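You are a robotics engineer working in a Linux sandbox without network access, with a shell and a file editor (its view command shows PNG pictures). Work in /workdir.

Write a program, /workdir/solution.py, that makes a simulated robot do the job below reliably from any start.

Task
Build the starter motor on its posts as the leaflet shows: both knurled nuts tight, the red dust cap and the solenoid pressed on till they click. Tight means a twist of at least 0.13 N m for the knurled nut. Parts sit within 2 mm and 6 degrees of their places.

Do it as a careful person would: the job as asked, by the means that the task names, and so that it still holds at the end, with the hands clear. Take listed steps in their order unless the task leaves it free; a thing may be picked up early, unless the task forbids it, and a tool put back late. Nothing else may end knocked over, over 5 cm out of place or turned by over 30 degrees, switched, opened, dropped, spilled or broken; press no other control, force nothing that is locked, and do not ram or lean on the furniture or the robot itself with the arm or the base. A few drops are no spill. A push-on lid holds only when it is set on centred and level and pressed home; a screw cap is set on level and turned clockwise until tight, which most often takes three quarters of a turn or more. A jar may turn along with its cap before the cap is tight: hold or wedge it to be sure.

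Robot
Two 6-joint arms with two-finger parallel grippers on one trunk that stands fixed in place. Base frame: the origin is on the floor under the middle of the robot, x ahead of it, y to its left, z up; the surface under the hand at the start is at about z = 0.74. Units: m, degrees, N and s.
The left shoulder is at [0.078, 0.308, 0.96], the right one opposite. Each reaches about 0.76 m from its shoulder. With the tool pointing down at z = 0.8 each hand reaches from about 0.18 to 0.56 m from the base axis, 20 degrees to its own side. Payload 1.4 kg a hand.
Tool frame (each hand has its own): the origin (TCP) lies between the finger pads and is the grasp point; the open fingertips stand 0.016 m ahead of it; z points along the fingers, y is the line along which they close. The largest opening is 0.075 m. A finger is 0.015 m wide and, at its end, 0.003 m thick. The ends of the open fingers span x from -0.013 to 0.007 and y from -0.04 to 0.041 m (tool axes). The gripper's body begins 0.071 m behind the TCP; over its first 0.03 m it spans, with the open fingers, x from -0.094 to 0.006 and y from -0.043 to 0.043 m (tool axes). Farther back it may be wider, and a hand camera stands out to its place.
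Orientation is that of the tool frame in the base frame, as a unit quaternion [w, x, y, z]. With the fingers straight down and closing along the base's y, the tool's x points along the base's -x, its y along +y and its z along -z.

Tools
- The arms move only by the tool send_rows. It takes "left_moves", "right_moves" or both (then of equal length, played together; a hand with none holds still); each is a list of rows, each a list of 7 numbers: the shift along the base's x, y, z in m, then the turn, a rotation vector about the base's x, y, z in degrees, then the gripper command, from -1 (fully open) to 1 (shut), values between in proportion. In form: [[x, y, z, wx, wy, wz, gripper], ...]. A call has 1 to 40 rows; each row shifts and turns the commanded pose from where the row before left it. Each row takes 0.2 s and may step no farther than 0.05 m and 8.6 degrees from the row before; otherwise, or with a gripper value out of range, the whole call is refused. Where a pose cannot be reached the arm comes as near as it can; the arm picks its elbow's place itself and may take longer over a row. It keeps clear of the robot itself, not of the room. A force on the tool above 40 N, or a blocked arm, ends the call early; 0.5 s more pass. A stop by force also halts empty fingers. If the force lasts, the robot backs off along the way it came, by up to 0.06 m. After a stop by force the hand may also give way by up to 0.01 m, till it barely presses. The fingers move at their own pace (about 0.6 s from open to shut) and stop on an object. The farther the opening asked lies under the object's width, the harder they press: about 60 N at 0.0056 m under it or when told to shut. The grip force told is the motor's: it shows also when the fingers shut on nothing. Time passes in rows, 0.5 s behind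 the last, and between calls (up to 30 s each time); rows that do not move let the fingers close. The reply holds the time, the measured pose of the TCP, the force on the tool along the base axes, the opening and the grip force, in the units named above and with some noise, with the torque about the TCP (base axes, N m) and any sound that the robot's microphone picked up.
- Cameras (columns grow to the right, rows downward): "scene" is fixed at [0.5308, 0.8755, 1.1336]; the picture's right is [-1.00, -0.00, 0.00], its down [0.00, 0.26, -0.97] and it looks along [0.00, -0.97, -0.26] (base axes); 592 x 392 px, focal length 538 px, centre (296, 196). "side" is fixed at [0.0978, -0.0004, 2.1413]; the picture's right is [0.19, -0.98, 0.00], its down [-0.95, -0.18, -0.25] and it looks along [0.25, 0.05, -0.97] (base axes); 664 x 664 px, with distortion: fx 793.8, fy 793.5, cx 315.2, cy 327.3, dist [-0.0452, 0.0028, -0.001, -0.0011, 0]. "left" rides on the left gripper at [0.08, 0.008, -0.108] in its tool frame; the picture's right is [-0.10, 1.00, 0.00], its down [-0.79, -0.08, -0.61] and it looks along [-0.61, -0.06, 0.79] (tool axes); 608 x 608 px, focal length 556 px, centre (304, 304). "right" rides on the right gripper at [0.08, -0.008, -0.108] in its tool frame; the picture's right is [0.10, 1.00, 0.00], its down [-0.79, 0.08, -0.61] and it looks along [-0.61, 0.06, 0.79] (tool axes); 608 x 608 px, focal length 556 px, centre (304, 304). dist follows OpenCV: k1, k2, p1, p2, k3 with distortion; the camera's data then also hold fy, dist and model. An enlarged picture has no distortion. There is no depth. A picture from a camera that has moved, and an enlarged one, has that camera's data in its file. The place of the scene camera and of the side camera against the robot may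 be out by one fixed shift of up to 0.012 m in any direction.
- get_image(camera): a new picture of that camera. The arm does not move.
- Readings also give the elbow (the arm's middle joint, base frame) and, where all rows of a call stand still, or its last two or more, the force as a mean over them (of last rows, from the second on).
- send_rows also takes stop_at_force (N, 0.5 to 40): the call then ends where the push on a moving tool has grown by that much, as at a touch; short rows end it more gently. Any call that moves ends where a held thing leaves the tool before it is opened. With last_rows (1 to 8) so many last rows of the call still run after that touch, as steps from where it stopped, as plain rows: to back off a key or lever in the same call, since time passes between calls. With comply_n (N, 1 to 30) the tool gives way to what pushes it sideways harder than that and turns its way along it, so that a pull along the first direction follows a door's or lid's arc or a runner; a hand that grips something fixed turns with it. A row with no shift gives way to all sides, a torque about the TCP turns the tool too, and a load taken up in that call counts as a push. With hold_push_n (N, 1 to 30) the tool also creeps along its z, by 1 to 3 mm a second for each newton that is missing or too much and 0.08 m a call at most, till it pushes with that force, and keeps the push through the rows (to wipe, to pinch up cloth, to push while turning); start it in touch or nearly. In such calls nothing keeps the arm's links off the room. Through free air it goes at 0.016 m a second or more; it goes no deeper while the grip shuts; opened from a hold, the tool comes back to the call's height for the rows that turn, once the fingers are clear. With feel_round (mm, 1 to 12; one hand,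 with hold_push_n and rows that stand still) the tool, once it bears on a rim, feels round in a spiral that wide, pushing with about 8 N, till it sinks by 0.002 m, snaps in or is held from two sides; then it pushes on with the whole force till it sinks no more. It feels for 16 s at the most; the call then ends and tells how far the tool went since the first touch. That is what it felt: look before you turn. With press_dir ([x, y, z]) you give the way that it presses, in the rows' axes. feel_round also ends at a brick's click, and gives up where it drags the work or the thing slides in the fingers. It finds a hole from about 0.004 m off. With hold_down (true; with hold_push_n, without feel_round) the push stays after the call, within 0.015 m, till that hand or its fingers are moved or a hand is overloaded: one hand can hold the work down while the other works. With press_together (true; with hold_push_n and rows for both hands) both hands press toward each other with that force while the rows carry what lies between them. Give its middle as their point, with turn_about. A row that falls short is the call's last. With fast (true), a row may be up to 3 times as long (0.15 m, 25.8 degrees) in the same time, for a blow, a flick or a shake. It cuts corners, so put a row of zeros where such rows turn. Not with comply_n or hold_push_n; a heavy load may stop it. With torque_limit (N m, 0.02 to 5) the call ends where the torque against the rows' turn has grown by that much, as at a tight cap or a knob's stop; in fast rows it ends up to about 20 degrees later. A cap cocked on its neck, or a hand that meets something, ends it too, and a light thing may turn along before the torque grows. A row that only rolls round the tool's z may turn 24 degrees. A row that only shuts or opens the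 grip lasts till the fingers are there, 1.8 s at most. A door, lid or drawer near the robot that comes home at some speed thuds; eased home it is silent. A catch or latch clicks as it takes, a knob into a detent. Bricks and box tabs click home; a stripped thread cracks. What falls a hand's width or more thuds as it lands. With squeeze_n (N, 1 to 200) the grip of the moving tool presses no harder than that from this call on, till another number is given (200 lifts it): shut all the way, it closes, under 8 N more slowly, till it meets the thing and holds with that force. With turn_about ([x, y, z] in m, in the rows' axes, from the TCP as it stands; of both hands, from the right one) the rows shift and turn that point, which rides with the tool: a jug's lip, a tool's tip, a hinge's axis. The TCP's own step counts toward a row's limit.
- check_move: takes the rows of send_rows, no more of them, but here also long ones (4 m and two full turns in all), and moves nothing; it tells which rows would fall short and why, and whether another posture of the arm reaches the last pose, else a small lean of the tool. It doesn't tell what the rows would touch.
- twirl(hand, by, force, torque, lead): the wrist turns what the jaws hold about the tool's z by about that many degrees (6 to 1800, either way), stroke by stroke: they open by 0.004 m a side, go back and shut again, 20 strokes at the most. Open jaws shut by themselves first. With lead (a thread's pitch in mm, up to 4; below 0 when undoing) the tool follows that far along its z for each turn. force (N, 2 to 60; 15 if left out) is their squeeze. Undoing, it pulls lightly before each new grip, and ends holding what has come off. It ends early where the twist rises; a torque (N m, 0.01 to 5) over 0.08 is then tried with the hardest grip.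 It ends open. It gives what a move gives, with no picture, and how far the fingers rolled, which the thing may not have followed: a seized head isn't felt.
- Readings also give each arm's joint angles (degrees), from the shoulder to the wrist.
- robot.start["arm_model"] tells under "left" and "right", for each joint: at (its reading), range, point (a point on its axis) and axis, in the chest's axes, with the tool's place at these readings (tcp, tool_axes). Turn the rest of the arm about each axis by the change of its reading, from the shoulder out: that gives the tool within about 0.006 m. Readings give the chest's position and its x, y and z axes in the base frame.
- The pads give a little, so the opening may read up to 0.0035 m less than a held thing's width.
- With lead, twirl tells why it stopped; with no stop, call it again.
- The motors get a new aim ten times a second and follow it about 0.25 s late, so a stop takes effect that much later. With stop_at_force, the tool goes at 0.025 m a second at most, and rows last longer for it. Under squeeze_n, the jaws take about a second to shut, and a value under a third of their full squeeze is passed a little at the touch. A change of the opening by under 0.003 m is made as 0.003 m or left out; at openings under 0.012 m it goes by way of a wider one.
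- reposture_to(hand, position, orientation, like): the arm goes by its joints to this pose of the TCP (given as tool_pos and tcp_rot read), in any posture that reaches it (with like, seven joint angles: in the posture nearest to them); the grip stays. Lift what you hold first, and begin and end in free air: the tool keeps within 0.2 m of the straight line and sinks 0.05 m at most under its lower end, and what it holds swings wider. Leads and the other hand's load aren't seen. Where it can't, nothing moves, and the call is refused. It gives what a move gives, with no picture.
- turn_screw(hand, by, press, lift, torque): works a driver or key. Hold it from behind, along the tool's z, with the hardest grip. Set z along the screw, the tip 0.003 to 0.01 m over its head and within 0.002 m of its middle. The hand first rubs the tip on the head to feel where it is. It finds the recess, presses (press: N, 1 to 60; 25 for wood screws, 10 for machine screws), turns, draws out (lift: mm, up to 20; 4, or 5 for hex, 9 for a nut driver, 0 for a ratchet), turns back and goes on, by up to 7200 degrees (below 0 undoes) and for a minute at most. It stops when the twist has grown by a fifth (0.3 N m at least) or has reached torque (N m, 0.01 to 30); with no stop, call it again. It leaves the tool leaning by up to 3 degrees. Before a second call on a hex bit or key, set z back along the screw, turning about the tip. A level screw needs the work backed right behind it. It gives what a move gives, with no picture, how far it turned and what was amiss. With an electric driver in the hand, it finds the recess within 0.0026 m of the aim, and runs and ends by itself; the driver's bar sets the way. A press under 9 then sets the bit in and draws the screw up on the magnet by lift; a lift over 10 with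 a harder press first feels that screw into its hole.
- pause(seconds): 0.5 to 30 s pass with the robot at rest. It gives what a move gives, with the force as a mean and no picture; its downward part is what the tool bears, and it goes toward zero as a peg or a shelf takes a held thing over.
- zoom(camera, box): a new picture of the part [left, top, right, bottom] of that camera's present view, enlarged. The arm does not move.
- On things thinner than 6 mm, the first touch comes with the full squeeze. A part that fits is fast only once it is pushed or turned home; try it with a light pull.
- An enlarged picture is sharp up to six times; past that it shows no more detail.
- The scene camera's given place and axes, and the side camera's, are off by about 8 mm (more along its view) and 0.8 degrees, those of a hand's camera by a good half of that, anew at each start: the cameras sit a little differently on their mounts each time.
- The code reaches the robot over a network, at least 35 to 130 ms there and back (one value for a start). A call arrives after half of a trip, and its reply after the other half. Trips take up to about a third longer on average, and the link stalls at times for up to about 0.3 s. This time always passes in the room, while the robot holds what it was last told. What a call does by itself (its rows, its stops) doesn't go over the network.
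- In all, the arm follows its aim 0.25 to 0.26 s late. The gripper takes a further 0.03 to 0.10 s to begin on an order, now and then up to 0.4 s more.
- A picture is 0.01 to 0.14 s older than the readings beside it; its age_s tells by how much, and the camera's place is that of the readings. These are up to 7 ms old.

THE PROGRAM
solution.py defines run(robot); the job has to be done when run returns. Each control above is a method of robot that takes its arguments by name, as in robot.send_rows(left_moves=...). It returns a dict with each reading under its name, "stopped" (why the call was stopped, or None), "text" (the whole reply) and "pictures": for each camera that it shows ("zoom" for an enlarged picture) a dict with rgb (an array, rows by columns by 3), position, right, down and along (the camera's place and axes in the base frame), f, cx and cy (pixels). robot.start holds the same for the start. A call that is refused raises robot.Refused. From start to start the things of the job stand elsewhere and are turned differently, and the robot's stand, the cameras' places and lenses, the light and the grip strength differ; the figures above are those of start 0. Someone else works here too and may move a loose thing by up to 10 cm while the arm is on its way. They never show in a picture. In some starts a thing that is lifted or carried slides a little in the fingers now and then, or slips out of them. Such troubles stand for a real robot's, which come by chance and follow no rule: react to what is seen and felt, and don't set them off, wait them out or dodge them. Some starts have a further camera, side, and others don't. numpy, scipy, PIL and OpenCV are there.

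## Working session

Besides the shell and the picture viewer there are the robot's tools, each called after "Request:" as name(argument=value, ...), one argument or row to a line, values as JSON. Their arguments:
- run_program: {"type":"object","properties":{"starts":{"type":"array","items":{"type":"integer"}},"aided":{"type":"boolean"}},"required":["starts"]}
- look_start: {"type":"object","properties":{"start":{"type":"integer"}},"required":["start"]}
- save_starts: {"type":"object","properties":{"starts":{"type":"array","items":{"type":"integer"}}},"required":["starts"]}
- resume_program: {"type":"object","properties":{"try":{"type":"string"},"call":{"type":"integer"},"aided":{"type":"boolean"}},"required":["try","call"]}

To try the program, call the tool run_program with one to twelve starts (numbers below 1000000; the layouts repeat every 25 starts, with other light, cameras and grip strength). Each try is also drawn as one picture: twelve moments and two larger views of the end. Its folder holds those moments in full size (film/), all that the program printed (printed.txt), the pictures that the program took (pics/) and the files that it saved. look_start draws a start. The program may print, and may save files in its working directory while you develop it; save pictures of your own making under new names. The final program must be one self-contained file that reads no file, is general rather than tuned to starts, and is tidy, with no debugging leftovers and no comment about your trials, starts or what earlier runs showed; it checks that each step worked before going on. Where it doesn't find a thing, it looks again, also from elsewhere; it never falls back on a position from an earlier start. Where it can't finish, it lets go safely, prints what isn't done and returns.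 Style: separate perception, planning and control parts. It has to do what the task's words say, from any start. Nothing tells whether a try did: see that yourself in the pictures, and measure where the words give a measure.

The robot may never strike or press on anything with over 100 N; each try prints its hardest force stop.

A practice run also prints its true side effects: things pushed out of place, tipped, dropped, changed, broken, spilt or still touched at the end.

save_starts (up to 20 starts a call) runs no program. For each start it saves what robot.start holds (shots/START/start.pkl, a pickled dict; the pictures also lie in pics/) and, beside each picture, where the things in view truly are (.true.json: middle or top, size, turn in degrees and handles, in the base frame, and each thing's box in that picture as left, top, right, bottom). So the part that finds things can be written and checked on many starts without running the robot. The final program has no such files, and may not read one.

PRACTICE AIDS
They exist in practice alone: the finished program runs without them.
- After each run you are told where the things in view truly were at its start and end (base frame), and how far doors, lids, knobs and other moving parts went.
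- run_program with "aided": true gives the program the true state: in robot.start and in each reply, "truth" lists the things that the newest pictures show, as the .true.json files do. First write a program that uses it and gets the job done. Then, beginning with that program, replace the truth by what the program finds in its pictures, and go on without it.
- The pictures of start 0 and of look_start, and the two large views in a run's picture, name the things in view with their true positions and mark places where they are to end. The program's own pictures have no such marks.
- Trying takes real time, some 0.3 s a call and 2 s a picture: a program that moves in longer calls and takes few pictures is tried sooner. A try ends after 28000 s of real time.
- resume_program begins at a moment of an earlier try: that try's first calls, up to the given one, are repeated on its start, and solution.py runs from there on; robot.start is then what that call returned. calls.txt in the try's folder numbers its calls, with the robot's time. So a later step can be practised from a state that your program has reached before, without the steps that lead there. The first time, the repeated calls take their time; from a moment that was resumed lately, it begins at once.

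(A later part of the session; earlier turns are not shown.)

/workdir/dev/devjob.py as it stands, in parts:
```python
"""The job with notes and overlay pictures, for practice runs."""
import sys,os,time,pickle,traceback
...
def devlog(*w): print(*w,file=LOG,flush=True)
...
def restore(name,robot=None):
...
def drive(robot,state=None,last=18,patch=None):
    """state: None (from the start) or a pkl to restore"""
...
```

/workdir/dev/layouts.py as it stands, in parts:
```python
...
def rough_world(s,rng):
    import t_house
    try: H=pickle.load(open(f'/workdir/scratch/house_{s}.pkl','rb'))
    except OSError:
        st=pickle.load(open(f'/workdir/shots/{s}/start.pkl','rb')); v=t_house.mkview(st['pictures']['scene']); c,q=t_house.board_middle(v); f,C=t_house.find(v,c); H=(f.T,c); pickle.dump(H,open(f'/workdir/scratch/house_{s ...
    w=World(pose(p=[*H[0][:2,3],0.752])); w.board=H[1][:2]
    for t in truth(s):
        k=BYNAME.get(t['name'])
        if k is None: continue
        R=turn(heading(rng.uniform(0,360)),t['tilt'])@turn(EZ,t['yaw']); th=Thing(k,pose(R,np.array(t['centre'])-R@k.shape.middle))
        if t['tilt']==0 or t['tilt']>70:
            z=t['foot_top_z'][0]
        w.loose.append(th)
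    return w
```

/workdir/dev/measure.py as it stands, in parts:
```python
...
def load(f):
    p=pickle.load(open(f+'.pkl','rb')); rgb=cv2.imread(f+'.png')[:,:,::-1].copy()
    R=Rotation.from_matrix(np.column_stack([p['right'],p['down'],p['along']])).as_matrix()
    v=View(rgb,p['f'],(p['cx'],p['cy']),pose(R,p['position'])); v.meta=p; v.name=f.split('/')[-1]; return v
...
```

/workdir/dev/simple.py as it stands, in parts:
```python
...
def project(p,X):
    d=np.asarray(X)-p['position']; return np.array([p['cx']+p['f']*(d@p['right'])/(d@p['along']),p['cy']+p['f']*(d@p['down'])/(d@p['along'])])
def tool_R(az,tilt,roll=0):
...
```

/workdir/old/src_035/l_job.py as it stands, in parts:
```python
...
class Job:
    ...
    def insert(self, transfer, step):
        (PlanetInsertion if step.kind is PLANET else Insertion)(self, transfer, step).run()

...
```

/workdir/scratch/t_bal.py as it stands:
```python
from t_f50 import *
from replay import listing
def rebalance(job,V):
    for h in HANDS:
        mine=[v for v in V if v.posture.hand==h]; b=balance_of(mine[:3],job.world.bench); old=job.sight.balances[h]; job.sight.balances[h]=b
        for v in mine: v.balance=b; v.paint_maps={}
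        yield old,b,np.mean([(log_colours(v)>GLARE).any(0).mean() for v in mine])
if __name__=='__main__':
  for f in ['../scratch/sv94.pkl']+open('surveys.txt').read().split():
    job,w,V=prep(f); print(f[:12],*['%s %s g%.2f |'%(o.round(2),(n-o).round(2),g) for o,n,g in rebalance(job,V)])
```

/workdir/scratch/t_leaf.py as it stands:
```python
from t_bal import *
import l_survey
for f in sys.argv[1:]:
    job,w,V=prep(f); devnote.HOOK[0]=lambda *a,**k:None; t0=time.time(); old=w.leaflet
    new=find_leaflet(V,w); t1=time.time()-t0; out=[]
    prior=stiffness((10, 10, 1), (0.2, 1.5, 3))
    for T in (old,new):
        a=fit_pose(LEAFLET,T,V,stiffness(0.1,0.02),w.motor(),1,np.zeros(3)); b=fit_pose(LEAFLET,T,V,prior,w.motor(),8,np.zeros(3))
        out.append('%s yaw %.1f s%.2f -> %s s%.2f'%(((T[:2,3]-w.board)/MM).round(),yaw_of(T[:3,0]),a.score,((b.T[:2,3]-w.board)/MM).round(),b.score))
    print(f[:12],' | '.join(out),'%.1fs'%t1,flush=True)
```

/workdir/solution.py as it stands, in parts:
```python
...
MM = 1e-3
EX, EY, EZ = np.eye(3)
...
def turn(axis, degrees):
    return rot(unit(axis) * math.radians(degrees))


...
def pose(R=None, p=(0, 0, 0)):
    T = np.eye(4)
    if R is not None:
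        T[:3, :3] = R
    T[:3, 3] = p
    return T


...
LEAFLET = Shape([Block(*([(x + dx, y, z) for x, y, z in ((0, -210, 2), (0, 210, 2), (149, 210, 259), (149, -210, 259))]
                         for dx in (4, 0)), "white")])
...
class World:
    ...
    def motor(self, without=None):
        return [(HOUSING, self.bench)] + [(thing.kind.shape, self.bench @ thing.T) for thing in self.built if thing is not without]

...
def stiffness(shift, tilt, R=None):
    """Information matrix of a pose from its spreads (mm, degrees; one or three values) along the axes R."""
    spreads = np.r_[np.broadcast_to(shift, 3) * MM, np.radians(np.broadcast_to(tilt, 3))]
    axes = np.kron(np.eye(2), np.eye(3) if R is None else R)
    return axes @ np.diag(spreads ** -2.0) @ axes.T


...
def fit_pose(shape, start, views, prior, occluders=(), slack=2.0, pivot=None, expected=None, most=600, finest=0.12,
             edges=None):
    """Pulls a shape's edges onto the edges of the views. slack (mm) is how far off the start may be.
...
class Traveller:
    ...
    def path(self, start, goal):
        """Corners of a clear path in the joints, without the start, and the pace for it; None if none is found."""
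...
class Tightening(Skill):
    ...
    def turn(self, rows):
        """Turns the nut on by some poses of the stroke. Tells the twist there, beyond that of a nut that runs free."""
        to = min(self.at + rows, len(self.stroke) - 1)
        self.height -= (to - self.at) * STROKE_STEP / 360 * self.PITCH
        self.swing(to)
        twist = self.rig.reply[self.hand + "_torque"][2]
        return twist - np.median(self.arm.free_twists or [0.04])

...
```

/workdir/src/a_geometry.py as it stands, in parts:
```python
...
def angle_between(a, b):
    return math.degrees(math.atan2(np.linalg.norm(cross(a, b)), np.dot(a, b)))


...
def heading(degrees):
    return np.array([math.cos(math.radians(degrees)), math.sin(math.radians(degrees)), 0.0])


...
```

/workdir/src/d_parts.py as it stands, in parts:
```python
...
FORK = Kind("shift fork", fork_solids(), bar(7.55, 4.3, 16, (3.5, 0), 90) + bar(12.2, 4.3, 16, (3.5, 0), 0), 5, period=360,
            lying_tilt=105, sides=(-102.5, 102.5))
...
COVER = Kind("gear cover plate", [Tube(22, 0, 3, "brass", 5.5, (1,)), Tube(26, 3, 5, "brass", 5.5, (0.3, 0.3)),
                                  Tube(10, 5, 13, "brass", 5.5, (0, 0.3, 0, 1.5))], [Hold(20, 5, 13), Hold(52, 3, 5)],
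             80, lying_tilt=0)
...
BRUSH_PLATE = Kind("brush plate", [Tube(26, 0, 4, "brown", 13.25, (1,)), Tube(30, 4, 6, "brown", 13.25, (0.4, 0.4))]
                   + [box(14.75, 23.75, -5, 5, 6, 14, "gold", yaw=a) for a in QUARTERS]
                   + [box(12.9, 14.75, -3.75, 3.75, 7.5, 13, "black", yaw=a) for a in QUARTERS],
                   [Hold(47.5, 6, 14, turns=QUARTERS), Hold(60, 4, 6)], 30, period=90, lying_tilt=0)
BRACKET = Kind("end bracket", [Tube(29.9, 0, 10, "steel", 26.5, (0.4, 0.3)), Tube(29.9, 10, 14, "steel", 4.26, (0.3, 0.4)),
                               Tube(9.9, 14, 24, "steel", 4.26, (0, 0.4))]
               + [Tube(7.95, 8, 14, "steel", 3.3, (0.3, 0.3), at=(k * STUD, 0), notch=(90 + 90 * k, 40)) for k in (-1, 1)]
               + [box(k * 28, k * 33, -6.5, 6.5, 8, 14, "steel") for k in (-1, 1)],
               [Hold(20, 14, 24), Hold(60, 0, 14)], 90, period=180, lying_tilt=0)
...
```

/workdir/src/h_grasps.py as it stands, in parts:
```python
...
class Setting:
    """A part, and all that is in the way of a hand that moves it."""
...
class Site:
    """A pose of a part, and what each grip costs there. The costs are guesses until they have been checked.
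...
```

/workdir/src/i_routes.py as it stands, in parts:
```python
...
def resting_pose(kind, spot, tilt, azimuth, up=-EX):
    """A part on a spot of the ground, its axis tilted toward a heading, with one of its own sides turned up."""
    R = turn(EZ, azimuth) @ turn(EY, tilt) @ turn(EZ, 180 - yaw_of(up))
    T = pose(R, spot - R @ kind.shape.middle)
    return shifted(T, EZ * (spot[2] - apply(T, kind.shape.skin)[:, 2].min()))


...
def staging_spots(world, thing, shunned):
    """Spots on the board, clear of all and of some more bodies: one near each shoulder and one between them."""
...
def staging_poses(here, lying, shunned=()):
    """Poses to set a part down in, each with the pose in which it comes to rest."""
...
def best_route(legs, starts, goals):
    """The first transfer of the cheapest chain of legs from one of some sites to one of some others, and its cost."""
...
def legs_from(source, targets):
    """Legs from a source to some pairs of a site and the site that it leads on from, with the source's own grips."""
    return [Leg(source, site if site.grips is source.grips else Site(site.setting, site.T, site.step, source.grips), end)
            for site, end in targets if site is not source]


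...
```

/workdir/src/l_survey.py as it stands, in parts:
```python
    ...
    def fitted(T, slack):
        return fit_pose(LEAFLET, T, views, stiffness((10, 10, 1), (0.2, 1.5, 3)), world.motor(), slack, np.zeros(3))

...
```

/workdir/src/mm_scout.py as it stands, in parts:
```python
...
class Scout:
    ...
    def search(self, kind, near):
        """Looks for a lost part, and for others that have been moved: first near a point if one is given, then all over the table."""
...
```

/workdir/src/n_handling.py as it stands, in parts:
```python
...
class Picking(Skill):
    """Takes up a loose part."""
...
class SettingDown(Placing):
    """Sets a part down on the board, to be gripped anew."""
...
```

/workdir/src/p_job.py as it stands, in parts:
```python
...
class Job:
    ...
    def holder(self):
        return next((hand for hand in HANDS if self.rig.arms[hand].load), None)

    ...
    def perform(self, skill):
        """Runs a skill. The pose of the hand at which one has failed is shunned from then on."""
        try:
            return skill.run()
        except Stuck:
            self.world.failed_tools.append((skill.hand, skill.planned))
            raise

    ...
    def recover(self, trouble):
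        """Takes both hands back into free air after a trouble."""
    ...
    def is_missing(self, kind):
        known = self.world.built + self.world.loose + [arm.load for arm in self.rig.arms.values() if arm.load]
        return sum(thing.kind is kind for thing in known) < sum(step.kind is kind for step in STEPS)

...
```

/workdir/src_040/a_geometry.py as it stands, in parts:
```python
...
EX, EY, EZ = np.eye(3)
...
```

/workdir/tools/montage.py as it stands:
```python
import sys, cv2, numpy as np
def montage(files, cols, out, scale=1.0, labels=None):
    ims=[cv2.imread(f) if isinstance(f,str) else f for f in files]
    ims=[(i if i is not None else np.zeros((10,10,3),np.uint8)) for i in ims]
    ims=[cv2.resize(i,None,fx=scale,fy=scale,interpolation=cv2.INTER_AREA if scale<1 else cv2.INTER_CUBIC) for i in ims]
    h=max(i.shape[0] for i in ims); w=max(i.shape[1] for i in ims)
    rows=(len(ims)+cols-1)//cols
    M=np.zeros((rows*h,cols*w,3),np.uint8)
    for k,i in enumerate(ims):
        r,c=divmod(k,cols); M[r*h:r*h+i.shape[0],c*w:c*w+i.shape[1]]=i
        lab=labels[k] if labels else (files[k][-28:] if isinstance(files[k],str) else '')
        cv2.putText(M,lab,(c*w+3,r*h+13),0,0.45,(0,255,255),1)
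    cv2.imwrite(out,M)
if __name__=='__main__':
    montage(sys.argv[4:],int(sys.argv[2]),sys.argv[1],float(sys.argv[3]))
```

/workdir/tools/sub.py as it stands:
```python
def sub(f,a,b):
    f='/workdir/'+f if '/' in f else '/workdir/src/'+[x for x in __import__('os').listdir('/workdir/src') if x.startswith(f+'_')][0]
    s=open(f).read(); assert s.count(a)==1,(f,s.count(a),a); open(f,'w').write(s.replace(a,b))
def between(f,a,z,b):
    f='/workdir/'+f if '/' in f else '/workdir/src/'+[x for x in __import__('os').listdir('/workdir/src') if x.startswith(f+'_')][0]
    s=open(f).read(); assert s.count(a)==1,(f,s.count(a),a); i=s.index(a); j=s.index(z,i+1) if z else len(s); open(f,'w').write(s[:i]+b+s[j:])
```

```bash
cd /workdir; python3 - <<'E'
import sys; sys.path.insert(0,'/workdir/tools')
from sub import *
between('l','''    def fitted(T, slack):''','class Evidence','''    def fitted(T, rounds=3):
        fit = fit_pose(LEAFLET, T, views, stiffness((10, 10, 1), (0.2, 1.5, 3)), world.motor(), 8, np.zeros(3))
        return fitted(fit.T, rounds - 1) if rounds > 1 else fit

    starts = [foot @ pose(turn(EZ, yaw), shifts[votes.argmax()] + EY * aside * MM) for yaw in (-4, 4) for aside in (-14, 0, 14)]
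    return max(map(fitted, starts), key=lambda fit: fit.score).T


''')
E
cd scratch; python3 t_leaf.py $(grep -E "040_start(11|12|16|17|21|23|8)/|start(36|61|86|33|58)/" surveys.txt) | cut -d'|' -f2 | paste - <(grep -E "040_start(11|12|16|17|21|23|8)/|start(36|61|86|33|58)/" surveys.txt); cat ../runs/051_start89/solution.py; head -3 ../runs/051_start89/printed.txt
```

```text
 [244. -14.] yaw -5.6 s0.77 -> [246. -14.] s0.83 8.4s	040_start11/find056.pkl
 [246.  -3.] yaw -3.2 s0.88 -> [245.  -3.] s0.88 5.1s	040_start12/find055.pkl
 [246.  51.] yaw 2.0 s0.84 -> [245.  51.] s0.83 7.9s	040_start16/find068.pkl
 [246. -41.] yaw -7.0 s0.79 -> [246. -41.] s0.79 5.4s	040_start17/find058.pkl
 [229. -15.] yaw -0.2 s0.86 -> [228. -15.] s0.86 6.4s	040_start21/find063.pkl
 [238.  20.] yaw -1.9 s0.90 -> [238.  20.] s0.90 7.6s	040_start23/find076.pkl
 [267.  19.] yaw -8.3 s0.84 -> [266.  19.] s0.83 6.6s	040_start8/find057.pkl
 [266.  18.] yaw -8.4 s0.87 -> [266.  18.] s0.86 5.9s	041_start33/find056.pkl
 [246. -14.] yaw -6.5 s0.85 -> [246. -14.] s0.85 5.6s	041_start36/find057.pkl
 [267.  19.] yaw -8.3 s0.88 -> [266.  19.] s0.88 6.8s	045_start58/find062.pkl
 [246. -13.] yaw -6.4 s0.90 -> [246. -13.] s0.90 5.9s	045_start61/find056.pkl
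 [246. -14.] yaw -6.4 s0.87 -> [246. -14.] s0.87 6.6s	049_start86/find056.pkl
import sys
sys.path.insert(0, '/workdir/dev')
from devjob import drive
def run(robot):
    drive(robot, last=7)
```

```bash
cd /workdir; ls shots/94 shots/99; cat > dev/flips.py <<'E'
"""practice only: turn parts over before their step, to try the recovery"""
from devjob import *
def is_start(robot,s):
    d=pickle.load(open(f'/workdir/shots/{s}/start.pkl','rb'))
    return np.allclose(d['pictures']['scene']['position'],robot.start['pictures']['scene']['position'],atol=1e-4)
def upset_plan(job,kind,how):
    w=job.world; thing=next(t for t in w.loose if t.kind is kind); here=Site(Setting(w,thing),thing.T); st=here.setting
    ups=[(s,s) for s in (Site(st,T) for T,_ in staging_poses(here,False))]
    if how=='side': poses=[resting_pose(kind,p+EZ*h,100,a,heading(s)) for p in staging_spots(w,thing,()) for a in range(0,360,45) for s in kind.sides for h in (0,)]
    else: poses=[resting_pose(kind,p+EZ*15*MM,112,a,EX) for p in staging_spots(w,thing,()) for a in range(0,360,30)]
    goals=[(s,s) for s in (Site(st,T) for T in poses)]
    legs=legs_from(here,goals); tr=best_route(legs,[here],[g for g,_ in goals])[0]
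    if tr is None:
        legs+=legs_from(here,ups)
        for s,_ in ups[::3] if len(ups)>6 else ups: legs+=legs_from(s,goals)
        tr=best_route(legs,[here],[g for g,_ in goals])[0]
    return tr
def upset(job,kind,how):
    w=job.world
    for _ in range(4):
        try:
            if job.is_missing(kind): job.scout.search(kind,job.last_seen.get(kind))
            tr=upset_plan(job,kind,how)
            if tr is None: devlog('UPSET none',kind.name); return
            job.perform(Picking(job,tr)); job.perform(SettingDown(job,tr))
            if tr.target.T[2,2]<0.5:
                t=w.loose.pop(); job.last_seen[kind]=t.middle; devlog('UPSET',kind.name,how,(t.middle/MM).round()); return
        except Stuck as e:
            job.recover(e)
            if job.holder(): return
def patch(job):
    robot=job.robot
    if is_start(robot,94) or is_start(robot,99): return
    how=('side','over')[int(abs(robot.start['pictures']['scene']['position'][0])*1e4+0.5)%2]
    build=job.build
    def b(step):
        if step.kind in (FORK,COVER,BRUSH_PLATE,BRACKET): upset(job,step.kind,how if step.kind is FORK else 'over')
        build(step)
    job.build=b
E
cd scratch; python3 - <<'E'
import sys; sys.path.insert(0,'/workdir/dev')
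from t_flip import *
from flips import upset_plan
for kind,how in ((FORK,'side'),(FORK,'over'),(COVER,'over'),(BRUSH_PLATE,'over'),(BRACKET,'over')):
    job=restore('/workdir/runs/049_start76/s1.pkl'); t0=time.time(); tr=upset_plan(job,kind,how); print(kind.name,how,tr and (round(tr.cost,1),angle_between(tr.target.T[:3,2],EZ)),round(time.time()-t0))
import os
for s in sorted(os.listdir('/workdir/shots'),key=lambda s:int(s) if s.isdigit() else 0):
    try: d=pickle.load(open(f'/workdir/shots/{s}/start.pkl','rb')); print(s,('side','over')[int(abs(d['pictures']['scene']['position'][0])*1e4+0.5)%2],end='; ')
    except Exception as e: print(s,'x',end='; ')
E
```

```text
shots/94:
pics
start.pkl

shots/99:
pics
start.pkl
shift fork side None 1
shift fork over (np.float64(3.4), 112.0) 1
gear cover plate over (np.float64(2.1), 0.0) 2
brush plate over (np.float64(2.2), 0.0) 2
end bracket over (np.float64(2.6), 112.0) 3
0 side; 1 side; 2 side; 3 side; 4 side; 5 over; 6 over; 7 side; 8 over; 9 over; 10 side; 11 over; 12 over; 13 side; 14 over; 15 over; 16 side; 17 side; 18 side; 19 side; 20 over; 21 over; 22 over; 23 side; 24 over; 94 side; 99 side; 
```

```bash
cd /workdir; sed -i 's/for h in (0,)\]/for h in (11*MM,)]/' dev/flips.py; cd scratch; python3 - <<'E'
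import sys; sys.path.insert(0,'/workdir/dev')
from t_flip import *
from flips import upset_plan
for kind,how in ((FORK,'side'),):
    job=restore('/workdir/runs/049_start76/s1.pkl'); t0=time.time(); tr=upset_plan(job,kind,how); print(kind.name,how,tr and (round(tr.cost,1),angle_between(tr.target.T[:3,2],EZ)),round(time.time()-t0))
E
cd /workdir; cat > solution.py <<'E'
import sys
sys.path.insert(0, '/workdir/dev')
from flips import drive, patch
def run(robot):
    drive(robot, patch=patch)
E
python3 tools/build.py solution_053.py && python3 tools/lint.py solution_053.py
```

```text
shift fork side (np.float64(2.0), 0.0) 2
4240 lines; longest 156
unused local balance_of b 1300
unused local __init__ layer 1825
unused local check hand 2486
unused local check group 2486
unused local goes_in depth 3866
```

Request:
run_program(
  starts=[94,99,1,4,6,9],
)

```text
start 94: the program ran to its end; ended at 1599 s after 1093 calls; force stops 0; side effects: none; picture: runs/054_start94/film.png
truly, at the start (base frame, m): pinion drive middle [0.633, -0.072, 0.761], turned 130.0 degrees; shift fork middle [0.569, 0.035, 0.76], turned 174.0 degrees; ring gear middle [0.28, 0.27, 0.756], turned 151.0 degrees; planet carrier middle [0.643, 0.188, 0.773], turned 94.0 degrees; planet gear middle [0.638, -0.169, 0.744], turned 138.0 degrees; planet gear middle [0.284, -0.108, 0.744], turned -158.0 degrees; planet gear middle [0.281, 0.115, 0.744], turned -178.0 degrees; gear cover plate middle [0.353, -0.083, 0.758], turned 170.0 degrees; starter armature middle [0.51, 0.351, 0.791], turned -179.0 degrees; field frame middle [0.569, 0.115, 0.792], turned 100.0 degrees; brush plate middle [0.408, 0.139, 0.759], turned -101.0 degrees; end bracket middle [0.447, 0.268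, 0.764], turned -90.0 degrees; solenoid plunger middle [0.632, -0.214, 0.762], turned 78.0 degrees; return spring middle [0.36, -0.263, 0.751], turned -6.0 degrees; knurled nut middle [0.386, -0.23, 0.758], turned 1.0 degrees; knurled nut middle [0.265, 0.184, 0.746], turned -132.0 degrees
truly, at the end (base frame, m): pinion drive middle [0.427, 0.055, 0.785], turned -155.0 degrees; shift fork middle [0.427, 0.027, 0.807], turned -90.0 degrees; ring gear middle [0.427, 0.055, 0.817], turned -117.0 degrees; planet carrier middle [0.427, 0.055, 0.79], turned 28.0 degrees; planet gear middle [0.42, 0.067, 0.819], turned -82.0 degrees; planet gear middle [0.419, 0.044, 0.819], turned 127.0 degrees; planet gear middle [0.44, 0.055, 0.819], turned -66.0 degrees; gear cover plate middle [0.427, 0.055, 0.83], turned -137.0 degrees; starter armature middle [0.427, 0.055, 0.866], turned 165.0 degrees; field frame middle [0.426, 0.055, 0.856], turned -89.0 degrees; brush plate middle [0.426, 0.055, 0.899], turned -90.0 degrees; end bracket middle [0.427, 0.055, 0.91], turned -90.0 degrees; solenoid plunger middle [0.426, -0.003, 0.829], turned 128.0 degrees; return spring middle [0.426, -0.003, 0.852], turned 56.0 degrees; knurled nut middle [0.465, 0.055, 0.918], turned 24.0 degrees; knurled nut middle [0.389, 0.055, 0.917], turned 147.0 degrees
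Trying again, since the planet gear lies too deep in the hand.

start 99: the program ran to its end; ended at 555 s after 169 calls; force stops 0; side effects: none; picture: runs/054_start99/film.png
truly, at the start (base frame, m): pinion drive middle [0.604, -0.378, 0.761], turned 161.0 degrees; shift fork middle [0.66, 0.065, 0.757], turned -63.0 degrees; ring gear middle [0.361, 0.177, 0.762], turned -104.0 degrees; planet carrier middle [0.316, 0.003, 0.773], turned -178.0 degrees; planet gear middle [0.31, -0.064, 0.744], turned 125.0 degrees; planet gear middle [0.348, -0.321, 0.747], turned -90.0 degrees; planet gear middle [0.379, -0.045, 0.756], turned -111.0 degrees; gear cover plate middle [0.38, -0.208, 0.758], turned -32.0 degrees; starter armature middle [0.518, 0.258, 0.791], turned 35.0 degrees; field frame middle [0.643, 0.157, 0.792], turned 37.0 degrees; brush plate middle [0.502, 0.043, 0.759], turned 139.0 degrees; end bracket middle [0.497, 0.168, 0.764], turned -90.0 degrees; solenoid plunger middle [0.683, -0.108, 0.751], turned -90.0 degrees; return spring middle [0.41, -0.35, 0.751], turned 155.0 degrees; knurled nut middle [0.424, -0.298, 0.758], turned 104.0 degrees; knurled nut middle [0.7, -0.207, 0.746], turned -65.0 degrees
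truly, at the end (base frame, m): pinion drive middle [0.477, -0.045, 0.785], turned -111.0 degrees; shift fork middle [0.717, 0.063, 0.748], turned -94.0 degrees; ring gear middle [0.361, 0.177, 0.762], turned -104.0 degrees; planet carrier middle [0.316, 0.003, 0.773], turned -178.0 degrees; planet gear middle [0.31, -0.064, 0.744], turned 125.0 degrees; planet gear middle [0.348, -0.321, 0.747], turned -90.0 degrees; planet gear middle [0.379, -0.045, 0.756], turned -111.0 degrees; gear cover plate middle [0.38, -0.208, 0.758], turned -32.0 degrees; starter armature middle [0.518, 0.258, 0.791], turned 35.0 degrees; field frame middle [0.643, 0.157, 0.792], turned 37.0 degrees; brush plate middle [0.502, 0.043, 0.759], turned 139.0 degrees; end bracket middle [0.497, 0.168, 0.764], turned -90.0 degrees; solenoid plunger middle [0.683, -0.108, 0.751], turned -90.0 degrees; return spring middle [0.41, -0.35, 0.751], turned 155.0 degrees; knurled nut middle [0.424, -0.298, 0.758], turned 104.0 degrees; knurled nut middle [0.7, -0.207, 0.746], turned -65.0 degrees
Trying again, since the grip has missed the shift fork.
Trying again, since the shift fork is not where it was.
Trying again, since the shift fork can't be gripped where it seems to lie.
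Trying again, since the shift fork can't be gripped where it seems to lie.
Trying again, since the shift fork can't be gripped where it seems to lie.
Trying again, since the shift fork can't be gripped where it seems to lie.
Trying again, since the shift fork can't be gripped where it seems to lie.
Trying again, since the shift fork can't be gripped where it seems to lie.

start 1: the program ran to its end; ended at 2118 s after 1336 calls; force stops 0; side effects: none; picture: runs/054_start1/film.png
truly, at the start (base frame, m): pinion drive middle [0.481, -0.22, 0.773], turned 127.0 degrees; shift fork middle [0.557, 0.219, 0.76], turned 133.0 degrees; ring gear middle [0.329, 0.314, 0.75], turned -25.0 degrees; planet carrier middle [0.453, -0.318, 0.753], turned -165.0 degrees; planet gear middle [0.558, -0.277, 0.756], turned -31.0 degrees; planet gear middle [0.614, -0.178, 0.747], turned -90.0 degrees; planet gear middle [0.544, -0.238, 0.756], turned 28.0 degrees; gear cover plate middle [0.511, 0.336, 0.746], turned -177.0 degrees; starter armature middle [0.626, -0.011, 0.791], turned -21.0 degrees; field frame middle [0.631, 0.083, 0.786], turned 178.0 degrees; brush plate middle [0.415, 0.101, 0.759], turned -88.0 degrees; end bracket middle [0.389, 0.22, 0.764], turned 89.0 degrees; solenoid plunger middle [0.274, -0.272, 0.762], turned 109.0 degrees; return spring middle [0.517, -0.174, 0.763], turned 177.0 degrees; knurled nut middle [0.638, -0.268, 0.746], turned 7.0 degrees; knurled nut middle [0.309, 0.032, 0.758], turned 48.0 degrees
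truly, at the end (base frame, m): pinion drive middle [0.427, 0.006, 0.785], turned 76.0 degrees; shift fork middle [0.428, -0.022, 0.807], turned -90.0 degrees; ring gear middle [0.428, 0.005, 0.817], turned 127.0 degrees; planet carrier middle [0.428, 0.005, 0.79], turned 30.0 degrees; planet gear middle [0.421, 0.017, 0.819], turned 147.0 degrees; planet gear middle [0.421, -0.007, 0.819], turned 155.0 degrees; planet gear middle [0.441, 0.005, 0.819], turned 37.0 degrees; gear cover plate middle [0.428, 0.005, 0.83], turned 131.0 degrees; starter armature middle [0.428, 0.005, 0.866], turned -33.0 degrees; field frame middle [0.428, 0.006, 0.856], turned -90.0 degrees; brush plate middle [0.428, 0.005, 0.899], turned 90.0 degrees; end bracket middle [0.428, 0.005, 0.91], turned 90.0 degrees; solenoid plunger middle [0.427, -0.053, 0.829], turned 59.0 degrees; return spring middle [0.427, -0.053, 0.852], turned -165.0 degrees; knurled nut middle [0.465, 0.005, 0.918], turned 17.0 degrees; knurled nut middle [0.389, 0.005, 0.917], turned -24.0 degrees
Trying again, since the shift fork is not where it was.
Trying again, since the planet gear lies too deep in the hand.
Trying again, since the brush plate lies otherwise than was planned for.
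Trying again, since the solenoid has left the hand.

start 4: the program ran to its end; ended at 1630 s after 1024 calls; force stops 0; side effects: none; picture: runs/054_start4/film.png
truly, at the start (base frame, m): pinion drive middle [0.642, 0.116, 0.761], turned -151.0 degrees; shift fork middle [0.262, 0.194, 0.748], turned -111.0 degrees; ring gear middle [0.277, 0.296, 0.756], turned -75.0 degrees; planet carrier middle [0.553, -0.292, 0.773], turned 41.0 degrees; planet gear middle [0.278, 0.018, 0.744], turned 139.0 degrees; planet gear middle [0.325, -0.051, 0.756], turned -47.0 degrees; planet gear middle [0.38, -0.315, 0.744], turned 133.0 degrees; gear cover plate middle [0.339, 0.131, 0.758], turned -177.0 degrees; starter armature middle [0.531, 0.155, 0.803], turned -126.0 degrees; field frame middle [0.542, 0.3, 0.792], turned 83.0 degrees; brush plate middle [0.439, 0.159, 0.759], turned -68.0 degrees; end bracket middle [0.447, 0.268, 0.764], turned -90.0 degrees; solenoid plunger middle [0.27, -0.126, 0.762], turned -64.0 degrees; return spring middle [0.364, -0.142, 0.763], turned 93.0 degrees; knurled nut middle [0.435, -0.166, 0.758], turned -176.0 degrees; knurled nut middle [0.282, 0.118, 0.746], turned 59.0 degrees
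truly, at the end (base frame, m): pinion drive middle [0.428, 0.055, 0.785], turned -115.0 degrees; shift fork middle [0.427, 0.028, 0.807], turned -91.0 degrees; ring gear middle [0.427, 0.055, 0.817], turned 25.0 degrees; planet carrier middle [0.427, 0.055, 0.79], turned 152.0 degrees; planet gear middle [0.421, 0.043, 0.819], turned 142.0 degrees; planet gear middle [0.441, 0.056, 0.819], turned -174.0 degrees; gear cover plate middle [0.427, 0.056, 0.83], turned -34.0 degrees; starter armature middle [0.427, 0.056, 0.866], turned -122.0 degrees; field frame middle [0.427, 0.056, 0.856], turned -90.0 degrees; brush plate middle [0.365, -0.504, 0.747], turned 129.0 degrees; end bracket middle [0.447, 0.268, 0.764], turned -90.0 degrees; solenoid plunger middle [0.27, -0.126, 0.762], turned -64.0 degrees; return spring middle [0.364, -0.142, 0.763], turned 93.0 degrees; knurled nut middle [0.435, -0.166, 0.758], turned -176.0 degrees; knurled nut middle [0.282, 0.118, 0.746], turned 59.0 degrees; dust cap middle [0.437, -0.263, 0.746], turned 109.0 degrees
Trying again, since the planet gear lies too deep in the hand.
Trying again, since the grip has missed the brush plate.
Trying again, since the brush plate is not where it was.
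Trying again, since the brush plate can't be found.
Trying again, since the brush plate can't be found.
Trying again, since the brush plate can't be found.
Trying again, since the brush plate can't be found.
Trying again, since the brush plate can't be found.

start 6: the program ran to its end; ended at 948 s after 476 calls; force stops 0; side effects: none; picture: runs/054_start6/film.png
truly, at the start (base frame, m): pinion drive middle [0.323, 0.106, 0.773], turned 101.0 degrees; shift fork middle [0.598, 0.141, 0.76], turned -89.0 degrees; ring gear middle [0.313, 0.412, 0.75], turned -41.0 degrees; planet carrier middle [0.469, -0.218, 0.753], turned -149.0 degrees; planet gear middle [0.336, 0.162, 0.756], turned -157.0 degrees; planet gear middle [0.532, 0.049, 0.756], turned 87.0 degrees; planet gear middle [0.397, -0.141, 0.756], turned -29.0 degrees; gear cover plate middle [0.377, 0.293, 0.758], turned -161.0 degrees; starter armature middle [0.434, -0.019, 0.803], turned 15.0 degrees; field frame middle [0.271, 0.32, 0.786], turned 128.0 degrees; brush plate middle [0.454, 0.225, 0.759], turned -90.0 degrees; end bracket middle [0.607, 0.27, 0.763], turned -142.0 degrees; solenoid plunger middle [0.652, -0.138, 0.762], turned 80.0 degrees; return spring middle [0.373, 0.177, 0.763], turned 157.0 degrees; knurled nut middle [0.565, -0.147, 0.758], turned 163.0 degrees; knurled nut middle [0.324, -0.2, 0.748], turned -4.0 degrees
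truly, at the end (base frame, m): pinion drive middle [0.426, 0.106, 0.785], turned 116.0 degrees; shift fork middle [0.427, 0.078, 0.807], turned -89.0 degrees; ring gear middle [0.427, 0.105, 0.817], turned -18.0 degrees; planet carrier middle [0.427, 0.106, 0.79], turned 30.0 degrees; planet gear middle [0.44, 0.106, 0.819], turned -132.0 degrees; planet gear middle [0.42, 0.117, 0.819], turned 112.0 degrees; planet gear middle [0.43, 0.092, 0.819], turned -113.0 degrees; gear cover plate middle [0.377, 0.293, 0.758], turned -161.0 degrees; starter armature middle [0.434, -0.019, 0.803], turned 15.0 degrees; field frame middle [0.271, 0.32, 0.786], turned 128.0 degrees; brush plate middle [0.454, 0.225, 0.759], turned -90.0 degrees; end bracket middle [0.607, 0.27, 0.763], turned -142.0 degrees; solenoid plunger middle [0.652, -0.138, 0.762], turned 80.0 degrees; return spring middle [0.373, 0.177, 0.763], turned 157.0 degrees; knurled nut middle [0.565, -0.147, 0.758], turned 163.0 degrees; knurled nut middle [0.324, -0.2, 0.748], turned -4.0 degrees
Trying again, since a move was cut short.
Trying again, since the planet gear lies too deep in the hand.
Trying again, since the planet gear has left the hand.
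Trying again, since the planet gear lies too deep in the hand.
Trying again, since the planet gear has left the hand.
Trying again, since the planet gear can't be gripped where it seems to lie.
Trying again, since the planet gear can't be gripped where it seems to lie.
Trying again, since the planet gear can't be gripped where it seems to lie.
Trying again, since the planet gear can't be gripped where it seems to lie.
Trying again, since the planet gear can't be gripped where it seems to lie.
Trying again, since the planet gear can't be gripped where it seems to lie.

start 9: the program ran to its end; ended at 1876 s after 1084 calls; force stops 0; side effects: none; picture: runs/054_start9/film.png
truly, at the start (base frame, m): pinion drive middle [0.44, -0.28, 0.757], turned -172.0 degrees; shift fork middle [0.283, 0.04, 0.748], turned -81.0 degrees; ring gear middle [0.311, 0.327, 0.758], turned 43.0 degrees; planet carrier middle [0.627, 0.148, 0.773], turned -94.0 degrees; planet gear middle [0.587, -0.008, 0.756], turned 106.0 degrees; planet gear middle [0.259, -0.168, 0.744], turned 63.0 degrees; planet gear middle [0.624, -0.082, 0.744], turned -121.0 degrees; gear cover plate middle [0.292, -0.055, 0.754], turned -75.0 degrees; starter armature middle [0.304, 0.197, 0.803], turned 89.0 degrees; field frame middle [0.548, 0.073, 0.792], turned -61.0 degrees; brush plate middle [0.454, 0.175, 0.759], turned -90.0 degrees; end bracket middle [0.447, 0.268, 0.764], turned -90.0 degrees; solenoid plunger middle [0.271, -0.198, 0.751], turned -178.0 degrees; return spring middle [0.656, -0.118, 0.751], turned -84.0 degrees; knurled nut middle [0.368, -0.268, 0.746], turned -61.0 degrees; knurled nut middle [0.666, -0.051, 0.746], turned -86.0 degrees
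truly, at the end (base frame, m): pinion drive middle [0.427, 0.055, 0.785], turned -14.0 degrees; shift fork middle [0.427, 0.027, 0.807], turned -89.0 degrees; ring gear middle [0.427, 0.055, 0.817], turned 1.0 degrees; planet carrier middle [0.427, 0.055, 0.79], turned -91.0 degrees; planet gear middle [0.42, 0.043, 0.819], turned 36.0 degrees; planet gear middle [0.441, 0.055, 0.819], turned -98.0 degrees; planet gear middle [0.421, 0.066, 0.819], turned 96.0 degrees; gear cover plate middle [0.428, 0.055, 0.83], turned -40.0 degrees; starter armature middle [0.428, 0.055, 0.866], turned 94.0 degrees; field frame middle [0.427, 0.055, 0.856], turned -90.0 degrees; brush plate middle [0.427, 0.055, 0.899], turned 1.0 degrees; end bracket middle [0.298, 0.214, 0.77], turned -90.0 degrees; solenoid plunger middle [0.271, -0.198, 0.751], turned -178.0 degrees; return spring middle [0.656, -0.118, 0.751], turned -84.0 degrees; knurled nut middle [0.368, -0.268, 0.746], turned -61.0 degrees; knurled nut middle [0.666, -0.051, 0.746], turned -86.0 degrees
Trying again, since the pinion drive has left the hand.
Trying again, since the planet gear has left the hand.
Trying again, since the end bracket can't be found.
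Trying again, since the end bracket can't be found.
Trying again, since the end bracket can't be found.
Trying again, since the end bracket can't be found.
Trying again, since the end bracket can't be found.
Trying again, since the end bracket can't be found.
```

```bash
cd /workdir && cp solution_053.py solution.py && wc -l src/*.py && ls runs | tail -8 && ls runs/054_start6 | head -50
```

```text
   106 src/a_geometry.py
    89 src/b_kinematics.py
   300 src/c_solids.py
   179 src/d_parts.py
     2 src/devnote.py
   274 src/e_fitting.py
   127 src/ee_colours.py
   132 src/f_calibration.py
   281 src/g_world.py
   418 src/h_grasps.py
   358 src/i_routes.py
   289 src/j_arms.py
   255 src/k_sight.py
   337 src/l_survey.py
   119 src/m_mover.py
   136 src/mm_scout.py
   201 src/n_handling.py
   435 src/o_insertion.py
   215 src/p_job.py
  4253 total
052_start97
052_start99
054_start1
054_start4
054_start6
054_start9
054_start94
054_start99
calls.txt
crash.pkl
end.pkl
film
film.png
find056.pkl
find217.pkl
find231.pkl
find250.pkl
find272.pkl
find281.pkl
find300.pkl
log.pkl
n
notes.txt
pics
printed.txt
s0.pkl
s1.pkl
s2.pkl
s3.pkl
s4.pkl
s5.pkl
s6.pkl
solution.py
```

```bash
cd /workdir && wc -l runs/054_start6/notes.txt && cat runs/054_start6/printed.txt | tail -30 && grep -n -i "planet" runs/054_start6/notes.txt | cut -c1-220 | tail -90
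```

```text
317 runs/054_start6/notes.txt
Trying again, since a move was cut short.
Trying again, since the planet gear lies too deep in the hand.
Trying again, since the planet gear has left the hand.
Trying again, since the planet gear lies too deep in the hand.
Trying again, since the planet gear has left the hand.
Trying again, since the planet gear can't be gripped where it seems to lie.
Trying again, since the planet gear can't be gripped where it seems to lie.
Trying again, since the planet gear can't be gripped where it seems to lie.
Trying again, since the planet gear can't be gripped where it seems to lie.
Trying again, since the planet gear can't be gripped where it seems to lie.
Trying again, since the planet gear can't be gripped where it seems to lie.
142:136 359.3 == kind planet gear hand left cost 4.1 tilt -20.0 lift 0.01 direct True
166:159 415.2 == kind planet gear hand left cost 4.9 tilt -15.0 lift 0.01 direct True
174:167 451.6 TROUBLE trouble the planet gear lies too deep in the hand
175:168 455.1 == kind planet gear hand left cost 1.1 tilt -15.0 lift 0.0 direct False
177:170 471.1 == kind planet gear hand left cost 5.2 tilt -15.0 lift 0.01 direct True
188:181 504.1 TROUBLE trouble the planet gear has left the hand
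191:183 524.7 == kind planet gear hand left cost 6.2 tilt -25.0 lift 0.01 direct True
199:191 560.3 TROUBLE trouble the planet gear lies too deep in the hand
200:192 563.9 == kind planet gear hand left cost 0.9 tilt -25.0 lift 0.0 direct False
202:194 579.7 == kind planet gear hand left cost 4.5 tilt -20.0 lift 0.01 direct True
209:201 603.5 TROUBLE trouble the planet gear has left the hand
215:207 664.2 candidate kind planet gear credit 0.62 at [443.48  52.09 760.22] score [0.86] n [44]
216:208 664.2 candidate kind planet gear credit 0.1 at [309.18  30.01 760.27] score [0.66 0.23 0.26] n [103 104 103]
217:209 664.2 candidate kind planet gear credit 0.07 at [301.77   3.12 760.22] score [0.65 0.4  0.65] n [104  91 104]
218:210 664.2 found missing [] doubtful [('planet gear', np.float64(0.62))]
219:211 671.9 candidate kind planet gear credit 0.41 at [431.12  40.33 760.12] score [0.88] n [28]
220:212 671.9 candidate kind planet gear credit 0.4 at [418.46  89.48 760.49] score [0.44 0.37] n [71 75]
221:213 671.9 candidate kind planet gear credit 0.5 at [433.88  59.64 760.32] score [0.65] n [104]
222:214 671.9 candidate kind planet gear credit 0.19 at [428.87  -1.91 760.05] score [0.37] n [64]
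223:215 671.9 candidate kind planet gear credit 0.34 at [425.07  82.36 755.71] score [0.34 0.34] n [85 93]
226:FOUND planet gear 0.50 [434  60 760] t90
227:218 671.9 TROUBLE trouble the planet gear can't be gripped where it seems to lie
230:221 693.0 candidate kind planet gear credit 0.41 at [417.37  87.68 760.13] score [0.41] n [83]
231:222 693.0 candidate kind planet gear credit 0.48 at [447.33  52.   760.21] score [0.68] n [52]
232:223 693.0 candidate kind planet gear credit 0.55 at [413.79  88.45 760.32] score [0.55] n [95]
233:224 693.0 found missing [] doubtful [('planet gear', np.float64(0.55))]
234:225 701.2 candidate kind planet gear credit 0.58 at [441.    48.83 760.18] score [0.94] n [37]
235:226 701.2 candidate kind planet gear credit 0.48 at [416.98  91.75 760.48] score [0.59 0.49 0.27] n [71 18 41]
236:227 701.2 candidate kind planet gear credit 0.43 at [410.56 102.78 755.77] score [0.47] n [64]
237:228 701.2 candidate kind planet gear credit 0.39 at [436.43  57.29 759.68] score [0.28 0.9  0.25] n [85 40 57]
238:229 701.2 candidate kind planet gear credit 0.39 at [426.19  81.98 759.54] score [0.31 0.24 0.62] n [102  80  84]
241:FOUND planet gear 0.58 [441  49 760] t90
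242:232 701.2 TROUBLE trouble the planet gear can't be gripped where it seems to lie
245:235 747.6 candidate kind planet gear credit 0.34 at [423.26  80.97 759.67] score [0.3  0.38 0.35] n [104 100  74]
246:236 747.6 candidate kind planet gear credit 0.49 at [427.1   35.33 760.15] score [0.55 0.54] n [90 57]
247:237 747.6 candidate kind planet gear credit 0.38 at [418.58  89.12 760.02] score [0.35 0.45 0.39] n [90 26 86]
248:238 747.6 found missing [] doubtful [('planet gear', np.float64(0.38))]
249:239 755.7 candidate kind planet gear credit 0.43 at [416.69  90.11 760.56] score [0.42 0.85 0.25] n [85 39 86]
250:240 755.7 candidate kind planet gear credit 0.29 at [421.4   82.96 759.38] score [0.29 0.28 0.31] n [104 103  90]
251:241 755.7 candidate kind planet gear credit 0.41 at [435.8   59.57 759.37] score [0.72 0.26 0.46] n [103  79  29]
252:242 755.7 candidate kind planet gear credit 0.34 at [419.    85.21 759.69] score [0.27 0.46 0.29] n [92 90 91]
253:243 755.7 candidate kind planet gear credit 0.21 at [435.02  63.99 760.2 ] score [0.3  0.23 0.31] n [109  87  73]
254:244 755.7 found missing [] doubtful [('planet gear', np.float64(0.43))]
255:245 762.1 candidate kind planet gear credit 0.51 at [448.07 101.93 759.97] score [0.7  0.42] n [33 26]
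256:246 762.1 candidate kind planet gear credit 0.43 at [416.69  90.11 760.56] score [0.42 0.85 0.25] n [85 39 86]
257:247 762.1 candidate kind planet gear credit 0.29 at [421.4   82.96 759.38] score [0.29 0.28 0.31] n [104 103  90]
258:248 762.1 candidate kind planet gear credit 0.41 at [435.8   59.57 759.37] score [0.72 0.26 0.46] n [103  79  29]
259:249 762.1 candidate kind planet gear credit 0.34 at [419.    85.21 759.69] score [0.27 0.46 0.29] n [92 90 91]
261:FOUND planet gear 0.51 [448 102 760] t90
262:251 762.1 TROUBLE trouble the planet gear can't be gripped where it seems to lie
268:257 814.6 candidate kind planet gear credit 0.45 at [420.62  86.   760.07] score [0.45] n [76]
269:258 814.6 candidate kind planet gear credit 0.36 at [431.4   61.4  760.24] score [0.51] n [94]
270:259 814.6 candidate kind planet gear credit 0.32 at [427.88  76.32 760.17] score [0.4] n [52]
271:260 814.6 found missing [] doubtful [('planet gear', np.float64(0.45))]
272:261 820.8 candidate kind planet gear credit 0.34 at [421.7   83.89 759.83] score [0.27 0.31 0.58] n [103 103  49]
273:262 820.8 candidate kind planet gear credit 0.46 at [412.4   98.57 755.73] score [0.46 0.46] n [67 66]
274:263 820.8 candidate kind planet gear credit 0.48 at [419.15 103.83 755.78] score [0.63 0.57] n [24 24]
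275:264 820.8 candidate kind planet gear credit 0.39 at [425.82  85.93 760.38] score [0.26 0.27 0.67] n [86 85 75]
276:265 820.8 candidate kind planet gear credit 0.45 at [416.93  95.4  755.77] score [0.46 0.43] n [54 60]
277:266 820.8 found missing [] doubtful [('planet gear', np.float64(0.48))]
278:267 830.2 candidate kind planet gear credit 0.42 at [416.79  95.46 755.95] score [0.45 0.44 0.37] n [55 59 42]
279:268 830.2 candidate kind planet gear credit 0.39 at [410.55  99.94 756.18] score [0.47 0.43 0.41] n [68 68 56]
280:269 830.2 candidate kind planet gear credit 0.34 at [421.7   83.89 759.83] score [0.27 0.31 0.58] n [103 103  49]
281:270 830.2 candidate kind planet gear credit 0.34 at [421.7   83.89 759.83] score [0.27 0.31 0.58] n [103 103  49]
282:271 830.2 candidate kind planet gear credit 0.62 at [428.33  53.14 760.37] score [0.94 0.3  0.95] n [38 77 38]
284:FOUND planet gear 0.62 [428  53 760] t90
285:273 830.2 TROUBLE trouble the planet gear can't be gripped where it seems to lie
288:276 874.7 candidate kind planet gear credit 0.52 at [418.06  81.32 759.95] score [0.65 0.51] n [95 35]
289:277 874.7 candidate kind planet gear credit 0.53 at [412.01  90.42 760.22] score [0.73] n [81]
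290:278 874.7 candidate kind planet gear credit 0.64 at [444.13  54.08 760.17] score [0.86] n [45]
294:FOUND planet gear 0.64 [444  54 760] t90
295:282 874.7 TROUBLE trouble the planet gear can't be gripped where it seems to lie
298:285 922.2 candidate kind planet gear credit 0.34 at [422.95  77.96 760.41] score [0.3  0.3  0.43] n [103 103  90]
299:286 922.2 candidate kind planet gear credit 0.38 at [419.29  88.92 760.08] score [0.37 0.4  0.45] n [88 89 90]
300:287 922.2 candidate kind planet gear credit 0.32 at [412.47  95.14 755.77] score [0.28 0.44 0.37] n [71 69 70]
301:288 922.2 found missing [] doubtful [('planet gear', np.float64(0.38))]
302:289 929.9 candidate kind planet gear credit 0.32 at [446.33 107.15 760.19] score [0.72] n [27]
303:290 929.9 candidate kind planet gear credit 0.34 at [422.95  77.96 760.41] score [0.3  0.3  0.43] n [103 103  90]
304:291 929.9 candidate kind planet gear credit 0.42 at [420.37  89.22 759.76] score [0.41 0.57 0.48] n [88 26 87]
305:292 929.9 candidate kind planet gear credit 0.15 at [445.72 -11.21 760.23] score [0.73] n [18]
306:293 929.9 candidate kind planet gear credit 0.3 at [410.61  96.34 758.8 ] score [0.47 0.31 0.38] n [48 82 82]
307:294 929.9 found missing [] doubtful [('planet gear', np.float64(0.42))]
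308:295 938.8 candidate kind planet gear credit 0.44 at [433.2   58.93 760.69] score [0.73 0.22 0.34] n [103  42  34]
309:296 938.8 candidate kind planet gear credit 0.48 at [411.89  98.57 756.51] score [0.5  0.57 0.41] n [56 45 58]
310:297 938.8 candidate kind planet gear credit 0.15 at [445.72 -11.21 760.23] score [0.73] n [18]
311:298 938.8 candidate kind planet gear credit 0.3 at [426.8   81.78 755.48] score [0.27 0.35 0.27] n [96 90 95]
312:299 938.8 candidate kind planet gear credit 0.35 at [420.24  90.81 760.2 ] score [0.36 0.34 0.34] n [68 65 63]
314:FOUND planet gear 0.48 [412  99 756] t0
315:301 938.8 TROUBLE trouble the planet gear can't be gripped where it seems to lie
316:GAVE UP the planet gear could not be put in its place ['fit the planet gear']
```

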